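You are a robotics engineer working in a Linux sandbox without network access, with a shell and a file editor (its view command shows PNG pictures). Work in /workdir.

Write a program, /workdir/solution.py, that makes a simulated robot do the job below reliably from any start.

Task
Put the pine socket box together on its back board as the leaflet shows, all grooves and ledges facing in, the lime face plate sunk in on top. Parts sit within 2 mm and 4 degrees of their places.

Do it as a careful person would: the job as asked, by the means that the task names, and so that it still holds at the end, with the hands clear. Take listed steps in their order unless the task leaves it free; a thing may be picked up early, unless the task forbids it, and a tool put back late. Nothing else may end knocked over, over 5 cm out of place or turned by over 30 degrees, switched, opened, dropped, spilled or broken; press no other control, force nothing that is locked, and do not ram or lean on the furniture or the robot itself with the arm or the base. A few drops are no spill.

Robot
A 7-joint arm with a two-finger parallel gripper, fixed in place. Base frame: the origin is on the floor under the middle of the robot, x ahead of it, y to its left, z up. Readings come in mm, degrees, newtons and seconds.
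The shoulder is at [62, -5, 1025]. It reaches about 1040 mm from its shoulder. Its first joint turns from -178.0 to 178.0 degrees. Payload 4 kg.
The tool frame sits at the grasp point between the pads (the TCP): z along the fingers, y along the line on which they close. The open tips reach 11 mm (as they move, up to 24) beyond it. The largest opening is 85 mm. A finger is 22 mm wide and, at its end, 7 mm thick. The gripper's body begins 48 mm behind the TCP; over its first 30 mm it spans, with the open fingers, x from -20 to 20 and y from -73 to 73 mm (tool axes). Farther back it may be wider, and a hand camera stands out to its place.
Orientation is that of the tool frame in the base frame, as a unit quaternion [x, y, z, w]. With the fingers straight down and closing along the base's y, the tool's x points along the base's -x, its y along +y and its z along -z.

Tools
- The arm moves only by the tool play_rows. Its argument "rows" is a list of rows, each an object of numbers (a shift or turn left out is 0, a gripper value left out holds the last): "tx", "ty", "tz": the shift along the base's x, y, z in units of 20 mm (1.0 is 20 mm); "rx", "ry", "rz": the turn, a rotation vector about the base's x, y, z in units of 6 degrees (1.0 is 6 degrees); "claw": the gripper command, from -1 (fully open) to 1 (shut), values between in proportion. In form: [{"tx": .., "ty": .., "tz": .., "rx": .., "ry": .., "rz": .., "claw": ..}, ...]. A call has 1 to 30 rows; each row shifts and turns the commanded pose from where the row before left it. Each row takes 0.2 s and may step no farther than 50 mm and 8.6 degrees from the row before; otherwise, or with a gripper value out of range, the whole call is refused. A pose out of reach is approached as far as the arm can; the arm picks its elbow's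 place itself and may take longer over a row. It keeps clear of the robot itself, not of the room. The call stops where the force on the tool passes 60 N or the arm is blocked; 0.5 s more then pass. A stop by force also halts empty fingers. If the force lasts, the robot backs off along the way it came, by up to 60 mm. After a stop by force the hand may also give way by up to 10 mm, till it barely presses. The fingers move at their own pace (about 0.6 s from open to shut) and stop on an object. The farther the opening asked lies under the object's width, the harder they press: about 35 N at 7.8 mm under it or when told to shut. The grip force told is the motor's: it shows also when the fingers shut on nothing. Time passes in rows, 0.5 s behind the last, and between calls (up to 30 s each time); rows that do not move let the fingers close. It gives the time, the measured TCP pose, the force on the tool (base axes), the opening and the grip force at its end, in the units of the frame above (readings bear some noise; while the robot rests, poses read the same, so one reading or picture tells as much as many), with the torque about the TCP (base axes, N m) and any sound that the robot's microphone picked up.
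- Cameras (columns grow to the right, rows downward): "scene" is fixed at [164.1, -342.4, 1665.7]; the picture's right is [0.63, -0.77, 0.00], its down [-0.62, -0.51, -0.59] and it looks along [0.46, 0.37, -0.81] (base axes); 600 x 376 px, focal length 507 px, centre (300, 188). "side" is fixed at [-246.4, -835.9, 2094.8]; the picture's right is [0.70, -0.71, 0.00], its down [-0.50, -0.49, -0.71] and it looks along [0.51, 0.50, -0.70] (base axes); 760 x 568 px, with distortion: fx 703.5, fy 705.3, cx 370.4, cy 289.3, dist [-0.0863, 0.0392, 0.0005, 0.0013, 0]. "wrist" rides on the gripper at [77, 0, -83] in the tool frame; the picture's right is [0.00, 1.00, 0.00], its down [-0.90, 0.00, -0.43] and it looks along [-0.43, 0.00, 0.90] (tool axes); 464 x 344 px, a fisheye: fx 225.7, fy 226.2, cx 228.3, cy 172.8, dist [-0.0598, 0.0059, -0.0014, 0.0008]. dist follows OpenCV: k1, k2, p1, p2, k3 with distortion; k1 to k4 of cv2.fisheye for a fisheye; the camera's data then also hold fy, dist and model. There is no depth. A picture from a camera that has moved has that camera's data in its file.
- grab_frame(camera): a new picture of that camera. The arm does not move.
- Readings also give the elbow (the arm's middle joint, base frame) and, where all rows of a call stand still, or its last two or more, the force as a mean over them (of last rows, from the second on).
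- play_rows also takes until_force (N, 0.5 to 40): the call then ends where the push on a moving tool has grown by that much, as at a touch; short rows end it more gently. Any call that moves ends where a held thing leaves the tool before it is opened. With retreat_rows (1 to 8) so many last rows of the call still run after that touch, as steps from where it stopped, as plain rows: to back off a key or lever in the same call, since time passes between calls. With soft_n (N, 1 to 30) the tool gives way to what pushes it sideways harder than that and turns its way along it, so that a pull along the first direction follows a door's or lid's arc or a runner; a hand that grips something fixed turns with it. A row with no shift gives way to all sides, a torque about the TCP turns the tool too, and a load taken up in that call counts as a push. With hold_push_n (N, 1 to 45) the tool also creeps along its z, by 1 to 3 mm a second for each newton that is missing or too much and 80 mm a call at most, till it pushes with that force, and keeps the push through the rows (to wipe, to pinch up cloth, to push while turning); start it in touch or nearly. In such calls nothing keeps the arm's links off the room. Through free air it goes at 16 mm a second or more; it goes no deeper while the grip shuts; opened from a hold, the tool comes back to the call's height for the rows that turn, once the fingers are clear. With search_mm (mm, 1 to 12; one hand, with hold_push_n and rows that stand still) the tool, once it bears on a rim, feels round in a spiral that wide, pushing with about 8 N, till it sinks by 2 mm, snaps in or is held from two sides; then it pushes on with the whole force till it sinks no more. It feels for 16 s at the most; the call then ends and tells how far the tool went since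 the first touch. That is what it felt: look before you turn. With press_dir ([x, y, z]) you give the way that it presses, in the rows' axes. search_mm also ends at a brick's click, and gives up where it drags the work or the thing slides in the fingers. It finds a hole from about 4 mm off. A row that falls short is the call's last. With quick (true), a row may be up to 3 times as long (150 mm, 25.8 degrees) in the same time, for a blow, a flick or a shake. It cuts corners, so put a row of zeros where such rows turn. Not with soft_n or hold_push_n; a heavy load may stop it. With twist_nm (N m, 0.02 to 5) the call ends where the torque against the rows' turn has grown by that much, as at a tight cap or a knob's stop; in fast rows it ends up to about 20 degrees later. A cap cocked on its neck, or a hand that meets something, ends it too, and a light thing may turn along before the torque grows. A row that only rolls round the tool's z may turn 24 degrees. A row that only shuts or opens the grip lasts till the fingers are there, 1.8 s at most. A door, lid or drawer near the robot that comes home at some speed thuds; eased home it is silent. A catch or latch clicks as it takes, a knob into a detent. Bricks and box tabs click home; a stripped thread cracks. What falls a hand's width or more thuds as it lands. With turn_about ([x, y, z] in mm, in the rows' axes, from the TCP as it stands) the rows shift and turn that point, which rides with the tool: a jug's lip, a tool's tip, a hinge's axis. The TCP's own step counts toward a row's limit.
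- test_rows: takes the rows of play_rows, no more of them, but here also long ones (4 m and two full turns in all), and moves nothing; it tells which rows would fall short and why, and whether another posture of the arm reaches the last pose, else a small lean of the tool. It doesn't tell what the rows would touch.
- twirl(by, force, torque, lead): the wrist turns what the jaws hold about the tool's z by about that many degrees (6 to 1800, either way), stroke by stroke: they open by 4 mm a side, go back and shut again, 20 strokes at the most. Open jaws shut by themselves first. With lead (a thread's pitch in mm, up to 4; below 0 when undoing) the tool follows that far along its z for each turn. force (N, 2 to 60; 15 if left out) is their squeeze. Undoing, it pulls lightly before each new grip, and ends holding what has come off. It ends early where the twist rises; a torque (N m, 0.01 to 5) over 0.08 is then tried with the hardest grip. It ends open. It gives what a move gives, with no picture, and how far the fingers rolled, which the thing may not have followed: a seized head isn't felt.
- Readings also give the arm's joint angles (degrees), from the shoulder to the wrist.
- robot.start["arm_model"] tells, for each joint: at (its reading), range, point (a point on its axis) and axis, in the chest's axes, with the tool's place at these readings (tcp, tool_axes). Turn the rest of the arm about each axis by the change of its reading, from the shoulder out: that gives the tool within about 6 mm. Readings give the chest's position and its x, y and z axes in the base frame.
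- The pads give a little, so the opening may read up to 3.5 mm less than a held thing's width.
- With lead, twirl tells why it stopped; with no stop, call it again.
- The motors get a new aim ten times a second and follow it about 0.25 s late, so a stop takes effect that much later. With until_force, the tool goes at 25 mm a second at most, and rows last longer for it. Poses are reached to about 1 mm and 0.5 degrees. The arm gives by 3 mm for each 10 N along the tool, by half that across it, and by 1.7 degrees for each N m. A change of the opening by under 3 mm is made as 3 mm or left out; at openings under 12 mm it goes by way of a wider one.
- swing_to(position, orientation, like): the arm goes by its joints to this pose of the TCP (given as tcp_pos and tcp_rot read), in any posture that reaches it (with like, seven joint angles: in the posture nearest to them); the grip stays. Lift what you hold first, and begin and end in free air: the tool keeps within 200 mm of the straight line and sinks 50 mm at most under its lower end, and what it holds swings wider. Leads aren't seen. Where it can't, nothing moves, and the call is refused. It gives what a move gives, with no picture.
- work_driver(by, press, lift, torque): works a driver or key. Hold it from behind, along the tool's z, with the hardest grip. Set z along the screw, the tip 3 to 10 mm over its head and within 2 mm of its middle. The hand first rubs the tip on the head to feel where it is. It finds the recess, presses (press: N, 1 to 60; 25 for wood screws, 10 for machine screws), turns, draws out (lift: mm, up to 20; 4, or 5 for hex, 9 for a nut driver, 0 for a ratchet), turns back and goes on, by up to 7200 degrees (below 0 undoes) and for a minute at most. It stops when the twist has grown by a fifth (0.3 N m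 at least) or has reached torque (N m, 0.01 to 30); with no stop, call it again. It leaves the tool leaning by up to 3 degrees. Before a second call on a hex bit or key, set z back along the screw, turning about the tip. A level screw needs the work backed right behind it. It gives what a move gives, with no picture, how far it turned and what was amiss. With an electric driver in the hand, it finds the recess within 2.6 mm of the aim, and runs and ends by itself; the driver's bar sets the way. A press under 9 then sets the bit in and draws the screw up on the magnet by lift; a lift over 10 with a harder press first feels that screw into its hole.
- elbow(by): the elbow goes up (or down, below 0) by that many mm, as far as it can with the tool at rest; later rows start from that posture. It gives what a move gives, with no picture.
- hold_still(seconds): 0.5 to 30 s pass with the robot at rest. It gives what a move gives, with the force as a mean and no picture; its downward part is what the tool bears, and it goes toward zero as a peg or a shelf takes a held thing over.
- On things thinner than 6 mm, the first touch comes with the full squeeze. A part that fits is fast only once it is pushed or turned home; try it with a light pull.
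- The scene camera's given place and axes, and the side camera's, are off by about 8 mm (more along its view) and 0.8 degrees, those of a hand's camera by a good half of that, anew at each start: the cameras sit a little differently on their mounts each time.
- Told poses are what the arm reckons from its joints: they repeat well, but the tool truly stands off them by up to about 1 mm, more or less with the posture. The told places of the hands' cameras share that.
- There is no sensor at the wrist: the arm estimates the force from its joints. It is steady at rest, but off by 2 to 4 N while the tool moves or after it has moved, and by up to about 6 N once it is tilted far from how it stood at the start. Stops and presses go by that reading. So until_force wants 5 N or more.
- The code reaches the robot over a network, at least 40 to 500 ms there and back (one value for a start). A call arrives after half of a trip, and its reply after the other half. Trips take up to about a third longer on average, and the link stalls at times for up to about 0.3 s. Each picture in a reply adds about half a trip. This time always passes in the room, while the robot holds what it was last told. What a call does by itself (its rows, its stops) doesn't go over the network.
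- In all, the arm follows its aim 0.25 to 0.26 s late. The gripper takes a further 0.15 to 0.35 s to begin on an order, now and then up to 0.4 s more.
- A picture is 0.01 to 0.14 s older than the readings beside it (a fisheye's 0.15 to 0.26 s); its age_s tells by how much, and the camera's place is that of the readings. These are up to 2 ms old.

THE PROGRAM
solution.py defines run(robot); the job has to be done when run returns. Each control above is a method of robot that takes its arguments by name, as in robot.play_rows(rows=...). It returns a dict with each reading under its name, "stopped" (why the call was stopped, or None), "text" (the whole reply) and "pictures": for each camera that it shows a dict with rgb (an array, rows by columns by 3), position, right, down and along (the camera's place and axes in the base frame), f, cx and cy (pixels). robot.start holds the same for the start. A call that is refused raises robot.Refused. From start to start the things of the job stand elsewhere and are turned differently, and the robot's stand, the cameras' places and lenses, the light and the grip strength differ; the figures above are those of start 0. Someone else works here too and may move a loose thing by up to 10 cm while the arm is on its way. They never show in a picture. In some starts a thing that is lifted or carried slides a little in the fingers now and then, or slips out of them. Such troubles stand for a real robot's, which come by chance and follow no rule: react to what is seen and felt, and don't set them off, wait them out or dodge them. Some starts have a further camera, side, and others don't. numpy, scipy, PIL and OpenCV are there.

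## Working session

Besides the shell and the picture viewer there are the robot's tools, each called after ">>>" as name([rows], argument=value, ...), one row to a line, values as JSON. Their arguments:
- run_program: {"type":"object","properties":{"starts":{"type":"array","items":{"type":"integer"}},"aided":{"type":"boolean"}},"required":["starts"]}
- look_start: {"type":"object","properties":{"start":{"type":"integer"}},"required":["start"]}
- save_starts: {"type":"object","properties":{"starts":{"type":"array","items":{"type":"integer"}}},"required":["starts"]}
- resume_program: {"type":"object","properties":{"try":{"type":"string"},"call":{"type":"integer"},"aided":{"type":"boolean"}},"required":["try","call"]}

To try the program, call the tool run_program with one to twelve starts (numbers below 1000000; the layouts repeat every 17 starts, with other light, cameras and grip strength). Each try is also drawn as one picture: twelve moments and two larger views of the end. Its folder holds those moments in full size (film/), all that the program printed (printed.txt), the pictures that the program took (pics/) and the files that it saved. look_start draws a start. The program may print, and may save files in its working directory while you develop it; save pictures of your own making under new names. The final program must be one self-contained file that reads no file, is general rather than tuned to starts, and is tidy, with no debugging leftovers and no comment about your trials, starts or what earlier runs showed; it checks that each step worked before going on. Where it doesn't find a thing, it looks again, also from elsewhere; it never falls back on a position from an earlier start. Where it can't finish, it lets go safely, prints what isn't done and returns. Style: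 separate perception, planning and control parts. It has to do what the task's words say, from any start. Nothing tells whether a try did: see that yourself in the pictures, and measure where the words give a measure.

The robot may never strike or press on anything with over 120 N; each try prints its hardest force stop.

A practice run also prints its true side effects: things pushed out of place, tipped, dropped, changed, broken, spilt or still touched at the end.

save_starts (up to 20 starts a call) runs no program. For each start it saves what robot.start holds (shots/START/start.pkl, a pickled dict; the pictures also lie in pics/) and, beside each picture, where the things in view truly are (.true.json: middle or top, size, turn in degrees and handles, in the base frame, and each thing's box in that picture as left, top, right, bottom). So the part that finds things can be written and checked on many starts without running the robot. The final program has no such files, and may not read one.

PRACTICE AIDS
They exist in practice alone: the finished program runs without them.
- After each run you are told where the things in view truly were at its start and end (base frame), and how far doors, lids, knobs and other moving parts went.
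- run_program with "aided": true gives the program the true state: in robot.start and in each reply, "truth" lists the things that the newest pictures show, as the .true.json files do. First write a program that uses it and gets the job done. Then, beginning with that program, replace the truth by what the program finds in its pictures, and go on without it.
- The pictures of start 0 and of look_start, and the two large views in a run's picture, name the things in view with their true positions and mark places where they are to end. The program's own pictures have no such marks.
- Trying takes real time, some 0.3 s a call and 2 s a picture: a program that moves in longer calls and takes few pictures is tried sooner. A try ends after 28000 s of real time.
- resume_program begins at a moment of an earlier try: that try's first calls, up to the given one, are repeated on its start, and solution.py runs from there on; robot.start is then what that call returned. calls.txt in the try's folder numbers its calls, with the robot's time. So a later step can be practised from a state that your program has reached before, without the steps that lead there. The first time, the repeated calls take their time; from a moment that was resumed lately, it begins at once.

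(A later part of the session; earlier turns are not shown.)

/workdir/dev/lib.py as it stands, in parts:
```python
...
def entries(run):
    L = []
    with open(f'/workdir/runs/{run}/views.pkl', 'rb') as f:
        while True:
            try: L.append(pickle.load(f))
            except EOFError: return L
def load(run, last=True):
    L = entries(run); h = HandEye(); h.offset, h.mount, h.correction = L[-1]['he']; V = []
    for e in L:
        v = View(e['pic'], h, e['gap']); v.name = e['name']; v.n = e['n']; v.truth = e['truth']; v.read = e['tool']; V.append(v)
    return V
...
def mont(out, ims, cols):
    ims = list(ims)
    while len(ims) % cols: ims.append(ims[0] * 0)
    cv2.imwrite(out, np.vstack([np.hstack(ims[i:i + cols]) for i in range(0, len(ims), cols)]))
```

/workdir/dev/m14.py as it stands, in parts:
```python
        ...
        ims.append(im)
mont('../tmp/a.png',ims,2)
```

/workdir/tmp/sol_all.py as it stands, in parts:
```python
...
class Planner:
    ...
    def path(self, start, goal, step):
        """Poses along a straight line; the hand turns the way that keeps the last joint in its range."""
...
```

```bash
cd /workdir; python3 - <<'E'
import pickle,glob,numpy as np
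for d in sorted(glob.glob('shots/*'),key=lambda s:int(s.split('/')[1])):
    s=pickle.load(open(d+'/start.pkl','rb'))
    print(d.split('/')[1],np.round(s['joint angles']).astype(int).tolist(),np.round(s['tcp_pos']).astype(int).tolist(),np.round(s['tcp_rot'],2).tolist(),np.round(s['chest position']).tolist(), len(s['pictures']))
E
```

```text
0 [22, 23, -21, 89, 8, 70, 135] [414, 268, 996] [0.0, 1.0, 0.0, 0.0] [0.0, 0.0, 1025.0] 3
1 [-24, 26, 24, 71, -11, 85, -133] [448, -308, 1061] [0.0, 1.0, 0.0, 0.0] [0.0, 0.0, 1025.0] 3
2 [13, 13, 39, 86, -8, 84, -154] [444, -114, 1087] [-0.0, 1.0, 0.0, 0.0] [-0.0, 0.0, 1025.0] 3
3 [15, 28, 45, 86, -20, 74, -148] [516, -110, 1000] [0.0, 1.0, 0.0, 0.0] [-0.0, -0.0, 1025.0] 3
4 [32, 22, -9, 73, 3, 85, 139] [425, 289, 1082] [0.0, 1.0, 0.0, 0.0] [-0.0, 0.0, 1025.0] 3
5 [-53, 17, 1, 98, 0, 66, -126] [305, -327, 989] [0.0, 1.0, 0.0, 0.0] [-0.0, 0.0, 1025.0] 3
6 [18, 25, 44, 93, -19, 70, -149] [494, -95, 981] [0.0, 1.0, -0.0, -0.0] [-0.0, 0.0, 1025.0] 3
7 [-54, 18, 0, 94, 0, 69, -126] [310, -339, 1002] [0.0, 1.0, 0.0, 0.0] [0.0, 0.0, 1025.0] 3
8 [13, 17, -27, 99, 8, 66, 137] [385, 222, 991] [0.0, 1.0, 0.0, 0.0] [0.0, 0.0, 1025.0] 3
9 [-21, 26, -60, 80, 22, 87, 142] [469, 124, 1081] [0.0, 1.0, 0.0, 0.0] [-0.0, -0.0, 1025.0] 3
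10 [50, 15, -2, 85, 1, 79, 128] [322, 328, 1063] [0.0, 1.0, 0.0, 0.0] [-0.0, -0.0, 1025.0] 3
11 [0, 29, 40, 80, -18, 78, -140] [506, -198, 1012] [-0.0, 1.0, 0.0, 0.0] [-0.0, 0.0, 1025.0] 3
12 [-22, 12, 20, 101, -4, 67, -137] [360, -232, 1004] [0.0, 1.0, 0.0, 0.0] [0.0, -0.0, 1025.0] 3
13 [5, 16, -33, 84, 9, 83, 142] [414, 200, 1082] [0.0, 1.0, 0.0, 0.0] [0.0, -0.0, 1025.0] 3
14 [-26, 24, -63, 89, 22, 80, 141] [444, 119, 1049] [0.0, 1.0, 0.0, 0.0] [-0.0, 0.0, 1025.0] 3
15 [-62, 20, 3, 94, -1, 66, -115] [249, -386, 982] [0.0, 1.0, 0.0, 0.0] [0.0, 0.0, 1025.0] 3
16 [-20, 22, -52, 94, 18, 73, 144] [443, 120, 1016] [0.0, 1.0, 0.0, 0.0] [-0.0, 0.0, 1025.0] 3
46 [121, -44, 78, 87, 43, 100, 143] [458, -50, 1086] [0.0, 1.0, 0.0, 0.0] [-0.0, 0.0, 1025.0] 3
51 [118, -38, 78, 94, 37, 94, 140] [427, -13, 1080] [0.0, 1.0, 0.0, 0.0] [0.0, -0.0, 1025.0] 3
100 [25, 29, 46, 85, -22, 75, -157] [534, -31, 995] [0.0, 1.0, 0.0, 0.0] [-0.0, 0.0, 1025.0] 3
101 [-21, 37, -55, 81, 30, 78, 145] [536, 88, 990] [0.0, 1.0, 0.0, 0.0] [0.0, -0.0, 1025.0] 3
102 [-11, 26, -49, 88, 20, 75, 140] [465, 157, 1015] [0.0, 1.0, 0.0, 0.0] [0.0, -0.0, 1025.0] 3
103 [-38, 19, 6, 94, -2, 67, -135] [374, -291, 991] [0.0, 1.0, 0.0, 0.0] [-0.0, 0.0, 1025.0] 3
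104 [-2, 14, 32, 85, -7, 84, -146] [423, -181, 1088] [0.0, 1.0, 0.0, 0.0] [-0.0, -0.0, 1025.0] 3
105 [-31, 20, 13, 86, -4, 75, -136] [404, -282, 1030] [-0.0, 1.0, 0.0, 0.0] [-0.0, 0.0, 1025.0] 3
106 [123, -43, 86, 97, 43, 88, 139] [459, -22, 1017] [0.0, 1.0, 0.0, 0.0] [-0.0, -0.0, 1025.0] 3
107 [-1, 14, 31, 87, -7, 81, -147] [426, -172, 1075] [0.0, 1.0, 0.0, 0.0] [0.0, 0.0, 1025.0] 3
108 [-9, 23, -47, 88, 17, 76, 140] [449, 168, 1032] [0.0, 1.0, 0.0, 0.0] [-0.0, 0.0, 1025.0] 3
109 [22, 24, -17, 78, 7, 80, 141] [452, 258, 1046] [0.0, 1.0, 0.0, 0.0] [-0.0, -0.0, 1025.0] 3
110 [-37, 23, -65, 91, 21, 80, 150] [444, 61, 1050] [0.0, 1.0, 0.0, 0.0] [0.0, -0.0, 1025.0] 3
111 [-43, 12, 2, 92, 0, 76, -135] [342, -275, 1048] [0.0, 1.0, 0.0, -0.0] [-0.0, 0.0, 1025.0] 3
112 [55, 13, -4, 85, 1, 83, 120] [269, 344, 1086] [0.0, 1.0, 0.0, 0.0] [-0.0, -0.0, 1025.0] 3
113 [-31, 26, -71, 83, 24, 88, 141] [449, 102, 1089] [0.0, 1.0, 0.0, 0.0] [-0.0, 0.0, 1025.0] 3
114 [20, 29, 40, 84, -19, 74, -158] [542, -41, 988] [0.0, 1.0, 0.0, 0.0] [-0.0, -0.0, 1025.0] 3
115 [-37, 17, 9, 92, -3, 71, -134] [367, -289, 1016] [0.0, 1.0, 0.0, 0.0] [-0.0, 0.0, 1025.0] 3
116 [-11, 35, -47, 82, 25, 74, 142] [524, 141, 983] [-0.0, 1.0, 0.0, -0.0] [-0.0, -0.0, 1025.0] 3
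117 [8, 28, 40, 79, -18, 79, -148] [526, -136, 1022] [-0.0, 1.0, 0.0, 0.0] [0.0, 0.0, 1025.0] 3
```

```bash
cd /workdir/dev; cat > t2.py <<'E'
from lib import *
import os
for d in sorted(glob.glob('/workdir/runs/*')):
    r=d.split('/')[-1]
    if not os.path.exists(d+'/views.pkl') or r[:3] in ('018',): continue
    try: E=entries(r)
    except Exception as ex: continue
    seen={}; out=[]
    for e in E:
        tr=e.get('truth')
        if not tr: continue
        tr=tr['things'] if isinstance(tr,dict) else tr
        for t in tr:
            if t['name']=='dowel': continue
            c=np.array(t['centre']); L=seen.setdefault(t['name'],[])
            rest={'long side':760,'end piece':760,'lime face plate':754,'dowel block':746}.get(t['name'],c[2])
            if abs(c[2]-rest)>1.5: continue
            if not any(norm(c-x)<6 for x in L):
                L.append(c)
                if len(L)>(2 if t['name'] in('long side','end piece') else 1): out.append((e['n'],e['name'],t['name'],c.tolist(),[x.tolist() for x in L[:-1]]))
    if out: print(r,len(E),out[:3])
E
python3 t2.py; ls ../runs | wc -l; du -sh ../runs; nproc; free -g | head -2
```

```text
009_start17 16 [(0, 'survey', 'clip-in switch', [505.0, -452.0, 750.0], [[410.0, -452.0, 750.0]]), (0, 'survey', 'clip-in switch', [410.0, -517.0, 750.0], [[410.0, -452.0, 750.0], [505.0, -452.0, 750.0]]), (0, 'survey', 'clip-in switch', [505.0, -517.0, 750.0], [[410.0, -452.0, 750.0], [505.0, -452.0, 750.0], [410.0, -517.0, 750.0]])]
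009_start18 16 [(0, 'survey', 'clip-in switch', [310.0, -452.0, 750.0], [[405.0, -452.0, 750.0]]), (0, 'survey', 'clip-in switch', [405.0, -517.0, 750.0], [[405.0, -452.0, 750.0], [310.0, -452.0, 750.0]]), (0, 'survey', 'clip-in switch', [310.0, -517.0, 750.0], [[405.0, -452.0, 750.0], [310.0, -452.0, 750.0], [405.0, -517.0, 750.0]])]
009_start19 16 [(0, 'survey', 'clip-in switch', [460.0, -467.0, 750.0], [[460.0, -402.0, 750.0]]), (0, 'survey', 'clip-in switch', [555.0, -402.0, 750.0], [[460.0, -402.0, 750.0], [460.0, -467.0, 750.0]]), (0, 'survey', 'clip-in switch', [555.0, -467.0, 750.0], [[460.0, -402.0, 750.0], [460.0, -467.0, 750.0], [555.0, -402.0, 750.0]])]
009_start20 16 [(0, 'survey', 'clip-in switch', [360.0, -367.0, 750.0], [[360.0, -302.0, 750.0]]), (0, 'survey', 'clip-in switch', [455.0, -302.0, 750.0], [[360.0, -302.0, 750.0], [360.0, -367.0, 750.0]]), (0, 'survey', 'clip-in switch', [455.0, -367.0, 750.0], [[360.0, -302.0, 750.0], [360.0, -367.0, 750.0], [455.0, -302.0, 750.0]])]
009_start21 16 [(0, 'survey', 'clip-in switch', [505.0, -402.0, 750.0], [[410.0, -402.0, 750.0]]), (0, 'survey', 'clip-in switch', [410.0, -467.0, 750.0], [[410.0, -402.0, 750.0], [505.0, -402.0, 750.0]]), (0, 'survey', 'clip-in switch', [505.0, -467.0, 750.0], [[410.0, -402.0, 750.0], [505.0, -402.0, 750.0], [410.0, -467.0, 750.0]])]
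009_start22 16 [(0, 'survey', 'clip-in switch', [460.0, -517.0, 750.0], [[460.0, -452.0, 750.0]]), (0, 'survey', 'clip-in switch', [555.0, -452.0, 750.0], [[460.0, -452.0, 750.0], [460.0, -517.0, 750.0]]), (0, 'survey', 'clip-in switch', [555.0, -517.0, 750.0], [[460.0, -452.0, 750.0], [460.0, -517.0, 750.0], [555.0, -452.0, 750.0]])]
009_start23 16 [(0, 'survey', 'clip-in switch', [555.0, -552.0, 750.0], [[460.0, -552.0, 750.0]]), (0, 'survey', 'clip-in switch', [460.0, -617.0, 750.0], [[460.0, -552.0, 750.0], [555.0, -552.0, 750.0]])]
009_start24 16 [(0, 'survey', 'clip-in switch', [505.0, -502.0, 750.0], [[410.0, -502.0, 750.0]]), (0, 'survey', 'clip-in switch', [410.0, -567.0, 750.0], [[410.0, -502.0, 750.0], [505.0, -502.0, 750.0]]), (0, 'survey', 'clip-in switch', [505.0, -567.0, 750.0], [[410.0, -502.0, 750.0], [505.0, -502.0, 750.0], [410.0, -567.0, 750.0]])]
009_start25 16 [(0, 'survey', 'clip-in switch', [455.0, -552.0, 750.0], [[360.0, -552.0, 750.0]]), (0, 'survey', 'clip-in switch', [360.0, -617.0, 750.0], [[360.0, -552.0, 750.0], [455.0, -552.0, 750.0]]), (0, 'survey', 'clip-in switch', [455.0, -617.0, 750.0], [[360.0, -552.0, 750.0], [455.0, -552.0, 750.0], [360.0, -617.0, 750.0]])]
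010_start26 16 [(0, 'survey', 'clip-in switch', [555.0, -502.0, 750.0], [[460.0, -502.0, 750.0]]), (0, 'survey', 'clip-in switch', [460.0, -567.0, 750.0], [[460.0, -502.0, 750.0], [555.0, -502.0, 750.0]]), (0, 'survey', 'clip-in switch', [555.0, -567.0, 750.0], [[460.0, -502.0, 750.0], [555.0, -502.0, 750.0], [460.0, -567.0, 750.0]])]
010_start27 16 [(0, 'survey', 'clip-in switch', [460.0, -417.0, 750.0], [[460.0, -352.0, 750.0]]), (0, 'survey', 'clip-in switch', [555.0, -352.0, 750.0], [[460.0, -352.0, 750.0], [460.0, -417.0, 750.0]]), (0, 'survey', 'clip-in switch', [555.0, -417.0, 750.0], [[460.0, -352.0, 750.0], [460.0, -417.0, 750.0], [555.0, -352.0, 750.0]])]
010_start28 16 [(0, 'survey', 'clip-in switch', [310.0, -502.0, 750.0], [[405.0, -502.0, 750.0]]), (0, 'survey', 'clip-in switch', [405.0, -567.0, 750.0], [[405.0, -502.0, 750.0], [310.0, -502.0, 750.0]]), (0, 'survey', 'clip-in switch', [310.0, -567.0, 750.0], [[405.0, -502.0, 750.0], [310.0, -502.0, 750.0], [405.0, -567.0, 750.0]])]
010_start29 16 [(0, 'survey', 'clip-in switch', [505.0, -552.0, 750.0], [[410.0, -552.0, 750.0]]), (0, 'survey', 'clip-in switch', [410.0, -617.0, 750.0], [[410.0, -552.0, 750.0], [505.0, -552.0, 750.0]]), (0, 'survey', 'clip-in switch', [505.0, -617.0, 750.0], [[410.0, -552.0, 750.0], [505.0, -552.0, 750.0], [410.0, -617.0, 750.0]])]
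010_start30 16 [(0, 'survey', 'clip-in switch', [555.0, -502.0, 750.0], [[460.0, -502.0, 750.0]]), (0, 'survey', 'clip-in switch', [460.0, -567.0, 750.0], [[460.0, -502.0, 750.0], [555.0, -502.0, 750.0]]), (0, 'survey', 'clip-in switch', [555.0, -567.0, 750.0], [[460.0, -502.0, 750.0], [555.0, -502.0, 750.0], [460.0, -567.0, 750.0]])]
010_start31 16 [(0, 'survey', 'clip-in switch', [455.0, -402.0, 750.0], [[360.0, -402.0, 750.0]]), (0, 'survey', 'clip-in switch', [360.0, -467.0, 750.0], [[360.0, -402.0, 750.0], [455.0, -402.0, 750.0]]), (0, 'survey', 'clip-in switch', [455.0, -467.0, 750.0], [[360.0, -402.0, 750.0], [455.0, -402.0, 750.0], [360.0, -467.0, 750.0]])]
010_start32 16 [(0, 'survey', 'clip-in switch', [455.0, -552.0, 750.0], [[360.0, -552.0, 750.0]]), (0, 'survey', 'clip-in switch', [360.0, -617.0, 750.0], [[360.0, -552.0, 750.0], [455.0, -552.0, 750.0]]), (0, 'survey', 'clip-in switch', [455.0, -617.0, 750.0], [[360.0, -552.0, 750.0], [455.0, -552.0, 750.0], [360.0, -617.0, 750.0]])]
010_start33 16 [(0, 'survey', 'clip-in switch', [505.0, -452.0, 750.0], [[410.0, -452.0, 750.0]]), (0, 'survey', 'clip-in switch', [410.0, -517.0, 750.0], [[410.0, -452.0, 750.0], [505.0, -452.0, 750.0]]), (0, 'survey', 'clip-in switch', [505.0, -517.0, 750.0], [[410.0, -452.0, 750.0], [505.0, -452.0, 750.0], [410.0, -517.0, 750.0]])]
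012_start0 87 [(3, 'survey', 'clip-in switch', [410.0, -452.0, 750.0], [[505.0, -452.0, 750.0]]), (4, 'survey', 'clip-in switch', [410.0, -517.0, 750.0], [[505.0, -452.0, 750.0], [410.0, -452.0, 750.0]]), (4, 'survey', 'clip-in switch', [505.0, -517.0, 750.0], [[505.0, -452.0, 750.0], [410.0, -452.0, 750.0], [410.0, -517.0, 750.0]])]
013_start34 57 [(3, 'survey', 'clip-in switch', [410.0, -452.0, 750.0], [[505.0, -452.0, 750.0]]), (4, 'survey', 'clip-in switch', [410.0, -517.0, 750.0], [[505.0, -452.0, 750.0], [410.0, -452.0, 750.0]]), (4, 'survey', 'clip-in switch', [505.0, -517.0, 750.0], [[505.0, -452.0, 750.0], [410.0, -452.0, 750.0], [410.0, -517.0, 750.0]])]
013_start35 85 [(4, 'survey', 'clip-in switch', [310.0, -452.0, 750.0], [[405.0, -452.0, 750.0]]), (4, 'survey', 'clip-in switch', [405.0, -517.0, 750.0], [[405.0, -452.0, 750.0], [310.0, -452.0, 750.0]]), (4, 'survey', 'clip-in switch', [310.0, -517.0, 750.0], [[405.0, -452.0, 750.0], [310.0, -452.0, 750.0], [405.0, -517.0, 750.0]])]
013_start36 15 [(3, 'survey', 'clip-in switch', [555.0, -402.0, 750.0], [[460.0, -402.0, 750.0]]), (3, 'survey', 'clip-in switch', [460.0, -467.0, 750.0], [[460.0, -402.0, 750.0], [555.0, -402.0, 750.0]]), (3, 'survey', 'clip-in switch', [555.0, -467.0, 750.0], [[460.0, -402.0, 750.0], [555.0, -402.0, 750.0], [460.0, -467.0, 750.0]])]
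013_start37 20 [(3, 'survey', 'clip-in switch', [360.0, -302.0, 750.0], [[455.0, -302.0, 750.0]]), (3, 'survey', 'clip-in switch', [455.0, -367.0, 750.0], [[455.0, -302.0, 750.0], [360.0, -302.0, 750.0]]), (3, 'survey', 'clip-in switch', [550.0, -367.0, 750.0], [[455.0, -302.0, 750.0], [360.0, -302.0, 750.0], [455.0, -367.0, 750.0]])]
013_start38 15 [(3, 'survey', 'clip-in switch', [410.0, -402.0, 750.0], [[505.0, -402.0, 750.0]]), (3, 'survey', 'clip-in switch', [505.0, -467.0, 750.0], [[505.0, -402.0, 750.0], [410.0, -402.0, 750.0]]), (3, 'survey', 'clip-in switch', [410.0, -467.0, 750.0], [[505.0, -402.0, 750.0], [410.0, -402.0, 750.0], [505.0, -467.0, 750.0]])]
013_start39 16 [(3, 'survey', 'clip-in switch', [555.0, -452.0, 750.0], [[460.0, -452.0, 750.0]]), (4, 'survey', 'clip-in switch', [460.0, -517.0, 750.0], [[460.0, -452.0, 750.0], [555.0, -452.0, 750.0]]), (4, 'survey', 'clip-in switch', [555.0, -517.0, 750.0], [[460.0, -452.0, 750.0], [555.0, -452.0, 750.0], [460.0, -517.0, 750.0]])]
013_start40 80 [(4, 'survey', 'clip-in switch', [555.0, -552.0, 750.0], [[460.0, -552.0, 750.0]]), (4, 'survey', 'clip-in switch', [460.0, -617.0, 750.0], [[460.0, -552.0, 750.0], [555.0, -552.0, 750.0]]), (11, 'survey', 'clip-in switch', [650.0, -617.0, 750.0], [[460.0, -552.0, 750.0], [555.0, -552.0, 750.0], [460.0, -617.0, 750.0]])]
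013_start41 67 [(4, 'survey', 'clip-in switch', [410.0, -502.0, 750.0], [[505.0, -502.0, 750.0]]), (4, 'survey', 'clip-in switch', [410.0, -567.0, 750.0], [[505.0, -502.0, 750.0], [410.0, -502.0, 750.0]]), (4, 'survey', 'clip-in switch', [505.0, -567.0, 750.0], [[505.0, -502.0, 750.0], [410.0, -502.0, 750.0], [410.0, -567.0, 750.0]])]
015_start42 93 [(4, 'survey', 'clip-in switch', [360.0, -552.0, 750.0], [[455.0, -552.0, 750.0]]), (4, 'survey', 'clip-in switch', [455.0, -617.0, 750.0], [[455.0, -552.0, 750.0], [360.0, -552.0, 750.0]]), (4, 'survey', 'clip-in switch', [360.0, -617.0, 750.0], [[455.0, -552.0, 750.0], [360.0, -552.0, 750.0], [455.0, -617.0, 750.0]])]
015_start43 93 [(3, 'survey', 'clip-in switch', [460.0, -502.0, 750.0], [[555.0, -502.0, 750.0]]), (4, 'survey', 'clip-in switch', [460.0, -567.0, 750.0], [[555.0, -502.0, 750.0], [460.0, -502.0, 750.0]]), (4, 'survey', 'clip-in switch', [555.0, -567.0, 750.0], [[555.0, -502.0, 750.0], [460.0, -502.0, 750.0], [460.0, -567.0, 750.0]])]
015_start44 394 [(3, 'survey', 'clip-in switch', [460.0, -352.0, 750.0], [[555.0, -352.0, 750.0]]), (3, 'survey', 'clip-in switch', [555.0, -417.0, 750.0], [[555.0, -352.0, 750.0], [460.0, -352.0, 750.0]]), (3, 'survey', 'clip-in switch', [460.0, -417.0, 750.0], [[555.0, -352.0, 750.0], [460.0, -352.0, 750.0], [555.0, -417.0, 750.0]])]
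015_start45 88 [(4, 'survey', 'clip-in switch', [310.0, -502.0, 750.0], [[405.0, -502.0, 750.0]]), (4, 'survey', 'clip-in switch', [405.0, -567.0, 750.0], [[405.0, -502.0, 750.0], [310.0, -502.0, 750.0]]), (4, 'survey', 'clip-in switch', [500.0, -567.0, 750.0], [[405.0, -502.0, 750.0], [310.0, -502.0, 750.0], [405.0, -567.0, 750.0]])]
015_start46 15 [(4, 'survey', 'clip-in switch', [505.0, -552.0, 750.0], [[410.0, -552.0, 750.0]]), (4, 'survey', 'clip-in switch', [410.0, -617.0, 750.0], [[410.0, -552.0, 750.0], [505.0, -552.0, 750.0]]), (4, 'survey', 'clip-in switch', [505.0, -617.0, 750.0], [[410.0, -552.0, 750.0], [505.0, -552.0, 750.0], [410.0, -617.0, 750.0]])]
015_start47 32 [(3, 'survey', 'clip-in switch', [460.0, -502.0, 750.0], [[555.0, -502.0, 750.0]]), (4, 'survey', 'clip-in switch', [460.0, -567.0, 750.0], [[555.0, -502.0, 750.0], [460.0, -502.0, 750.0]]), (4, 'survey', 'clip-in switch', [555.0, -567.0, 750.0], [[555.0, -502.0, 750.0], [460.0, -502.0, 750.0], [460.0, -567.0, 750.0]])]
015_start48 52 [(3, 'survey', 'clip-in switch', [550.0, -467.0, 750.0], [[455.0, -402.0, 750.0]]), (3, 'survey', 'clip-in switch', [360.0, -402.0, 750.0], [[455.0, -402.0, 750.0], [550.0, -467.0, 750.0]]), (3, 'survey', 'clip-in switch', [455.0, -467.0, 750.0], [[455.0, -402.0, 750.0], [550.0, -467.0, 750.0], [360.0, -402.0, 750.0]])]
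015_start49 93 [(4, 'survey', 'clip-in switch', [360.0, -552.0, 750.0], [[455.0, -552.0, 750.0]]), (4, 'survey', 'clip-in switch', [455.0, -617.0, 750.0], [[455.0, -552.0, 750.0], [360.0, -552.0, 750.0]]), (4, 'survey', 'clip-in switch', [360.0, -617.0, 750.0], [[455.0, -552.0, 750.0], [360.0, -552.0, 750.0], [455.0, -617.0, 750.0]])]
017_start44 85 [(3, 'survey', 'clip-in switch', [460.0, -352.0, 750.0], [[555.0, -352.0, 750.0]]), (3, 'survey', 'clip-in switch', [555.0, -417.0, 750.0], [[555.0, -352.0, 750.0], [460.0, -352.0, 750.0]]), (3, 'survey', 'clip-in switch', [460.0, -417.0, 750.0], [[555.0, -352.0, 750.0], [460.0, -352.0, 750.0], [555.0, -417.0, 750.0]])]
017_start46 15 [(4, 'survey', 'clip-in switch', [505.0, -552.0, 750.0], [[410.0, -552.0, 750.0]]), (4, 'survey', 'clip-in switch', [410.0, -617.0, 750.0], [[410.0, -552.0, 750.0], [505.0, -552.0, 750.0]]), (4, 'survey', 'clip-in switch', [505.0, -617.0, 750.0], [[410.0, -552.0, 750.0], [505.0, -552.0, 750.0], [410.0, -617.0, 750.0]])]
017_start48 87 [(3, 'survey', 'clip-in switch', [550.0, -467.0, 750.0], [[455.0, -402.0, 750.0]]), (3, 'survey', 'clip-in switch', [360.0, -402.0, 750.0], [[455.0, -402.0, 750.0], [550.0, -467.0, 750.0]]), (3, 'survey', 'clip-in switch', [455.0, -467.0, 750.0], [[455.0, -402.0, 750.0], [550.0, -467.0, 750.0], [360.0, -402.0, 750.0]])]
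017_start50 83 [(3, 'survey', 'clip-in switch', [410.0, -452.0, 750.0], [[505.0, -452.0, 750.0]]), (3, 'survey', 'clip-in switch', [505.0, -517.0, 750.0], [[505.0, -452.0, 750.0], [410.0, -452.0, 750.0]]), (4, 'survey', 'clip-in switch', [410.0, -517.0, 750.0], [[505.0, -452.0, 750.0], [410.0, -452.0, 750.0], [505.0, -517.0, 750.0]])]
017_start51 15 [(3, 'survey', 'clip-in switch', [410.0, -452.0, 750.0], [[505.0, -452.0, 750.0]]), (3, 'survey', 'clip-in switch', [505.0, -517.0, 750.0], [[505.0, -452.0, 750.0], [410.0, -452.0, 750.0]]), (4, 'survey', 'clip-in switch', [410.0, -517.0, 750.0], [[505.0, -452.0, 750.0], [410.0, -452.0, 750.0], [505.0, -517.0, 750.0]])]
017_start52 83 [(3, 'survey', 'clip-in switch', [500.0, -517.0, 750.0], [[405.0, -452.0, 750.0]]), (4, 'survey', 'clip-in switch', [310.0, -452.0, 750.0], [[405.0, -452.0, 750.0], [500.0, -517.0, 750.0]]), (4, 'survey', 'clip-in switch', [405.0, -517.0, 750.0], [[405.0, -452.0, 750.0], [500.0, -517.0, 750.0], [310.0, -452.0, 750.0]])]
017_start53 42 [(3, 'survey', 'clip-in switch', [460.0, -402.0, 750.0], [[555.0, -402.0, 750.0]]), (3, 'survey', 'clip-in switch', [555.0, -467.0, 750.0], [[555.0, -402.0, 750.0], [460.0, -402.0, 750.0]]), (3, 'survey', 'clip-in switch', [460.0, -467.0, 750.0], [[555.0, -402.0, 750.0], [460.0, -402.0, 750.0], [555.0, -467.0, 750.0]])]
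017_start54 85 [(3, 'survey', 'clip-in switch', [550.0, -367.0, 750.0], [[455.0, -302.0, 750.0]]), (3, 'survey', 'clip-in switch', [455.0, -367.0, 750.0], [[455.0, -302.0, 750.0], [550.0, -367.0, 750.0]]), (3, 'survey', 'clip-in switch', [360.0, -302.0, 750.0], [[455.0, -302.0, 750.0], [550.0, -367.0, 750.0], [455.0, -367.0, 750.0]])]
56
2.0G	../runs
2
               total        used        free      shared  buff/cache   available
Mem:               3           0           2           0           1           3
```

```bash
cd /workdir/dev; sed -i "s/if t\['name'\]=='dowel': continue/if t['name'] in ('dowel','clip-in switch'): continue/; s/if out: print(r,len(E),out\[:3\])/if out: print(r,len(E),[o[:4] for o in out[:2]])/" t2.py; python3 t2.py | cut -c1-200 | head -20; python3 -c "
from lib import *
E=entries('017_start44'); N={}
for e in E:
    for t in e['truth']: N[t['name']]=t
for t in N.values(): print({k:v for k,v in t.items() if k!='box'})
" | cut -c1-200; df -h /workdir | tail -1
```

```text
013_start34 57 [(54, '', 'long side', [684.0, -243.0, 760.0])]
015_start44 394 [(27, 'insert', 'back board', [713.0, 71.0, 769.0]), (28, 'insert', 'back board', [720.0, 79.0, 762.0])]
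{'name': 'long side', 'centre': [754.0, 76.0, 775.0], 'size': [220.0, 14.0, 40.0], 'yaw': -90.0, 'tilt': 0, 'foot_top_z': [755.0, 795.0]}
{'name': 'end piece', 'centre': [720.0, 168.0, 775.0], 'size': [12.0, 61.0, 40.0], 'yaw': 90.0, 'tilt': 0, 'foot_top_z': [755.0, 795.0]}
{'name': 'lime face plate', 'centre': [721.0, 76.0, 794.0], 'size': [179.0, 59.0, 4.0], 'yaw': -90.0, 'tilt': 0, 'foot_top_z': [792.0, 796.0]}
{'name': 'plate rest', 'centre': [595.0, 393.0, 746.0], 'size': [70.0, 68.0, 12.0], 'yaw': -93.0, 'tilt': 0, 'foot_top_z': [740.0, 752.0]}
{'name': 'dowel block', 'centre': [583.0, 63.0, 746.0], 'size': [160.0, 36.0, 12.0], 'yaw': -114.0, 'tilt': 0, 'foot_top_z': [740.0, 752.0]}
{'name': 'back board', 'centre': [721.0, 75.0, 749.0], 'size': [220.0, 80.0, 12.0], 'yaw': -90.0, 'tilt': 0, 'foot_top_z': [743.0, 755.0]}
{'name': 'socket box leaflet', 'centre': [830.0, 428.0, 873.0], 'size': [420.0, 193.0, 265.0], 'yaw': -89.0, 'tilt': 0, 'foot_top_z': [740.0, 1005.0]}
{'name': 'clip-in switch', 'centre': [555.0, -352.0, 750.0], 'size': [27.0, 58.0, 21.0], 'yaw': -93.0, 'tilt': 0, 'foot_top_z': [740.0, 761.0]}
{'name': 'clip-in blank', 'centre': [650.0, -352.0, 748.0], 'size': [27.0, 58.0, 17.0], 'yaw': -86.0, 'tilt': 0, 'foot_top_z': [740.0, 757.0]}
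{'name': 'blue fuse', 'centre': [430.0, -555.0, 753.0], 'size': [18.0, 36.0, 27.0], 'yaw': -82.0, 'tilt': 0, 'foot_top_z': [740.0, 767.0]}
{'name': 'wide purple switchboard', 'centre': [565.0, -605.0, 765.0], 'size': [280.0, 160.0, 50.0], 'yaw': -90.0, 'tilt': 0, 'foot_top_z': [740.0, 790.0]}
{'name': 'dowel', 'centre': [688.0, 135.0, 761.0], 'size': [6.0, 6.0, 30.0], 'yaw': 150.0, 'tilt': 0, 'foot_top_z': [746.0, 776.0]}
{'name': 'red tape gun', 'centre': [558.0, 752.0, 769.0], 'size': [307.0, 125.0, 58.0], 'yaw': 5.0, 'tilt': 0, 'foot_top_z': [740.0, 798.0], 'handles': [[467.0, 727.0, 769.0]]}
/dev/vda        252G  3.7G   78G   5% /
```

```bash
cd /workdir/dev; cat > t3.py <<'E'
from lib import *
ims=[]
for r,ns in (('017_start53',(34,40,41)),('017_start44',(66,70,75)),('017_start52',(44,66,76))):
    E=entries(r)
    for n in ns:
        im=cv2.resize(E[n]['pic']['rgb'][:,:,::-1],None,fx=1.25,fy=1.25,interpolation=cv2.INTER_CUBIC); cv2.putText(im,f"{r[-2:]} {n} {E[n]['name']}",(5,20),0,.6,(0,255,255),2); ims.append(im)
mont('../tmp/a.png',ims,3)
E
python3 t3.py
```

```text
(no output)
```

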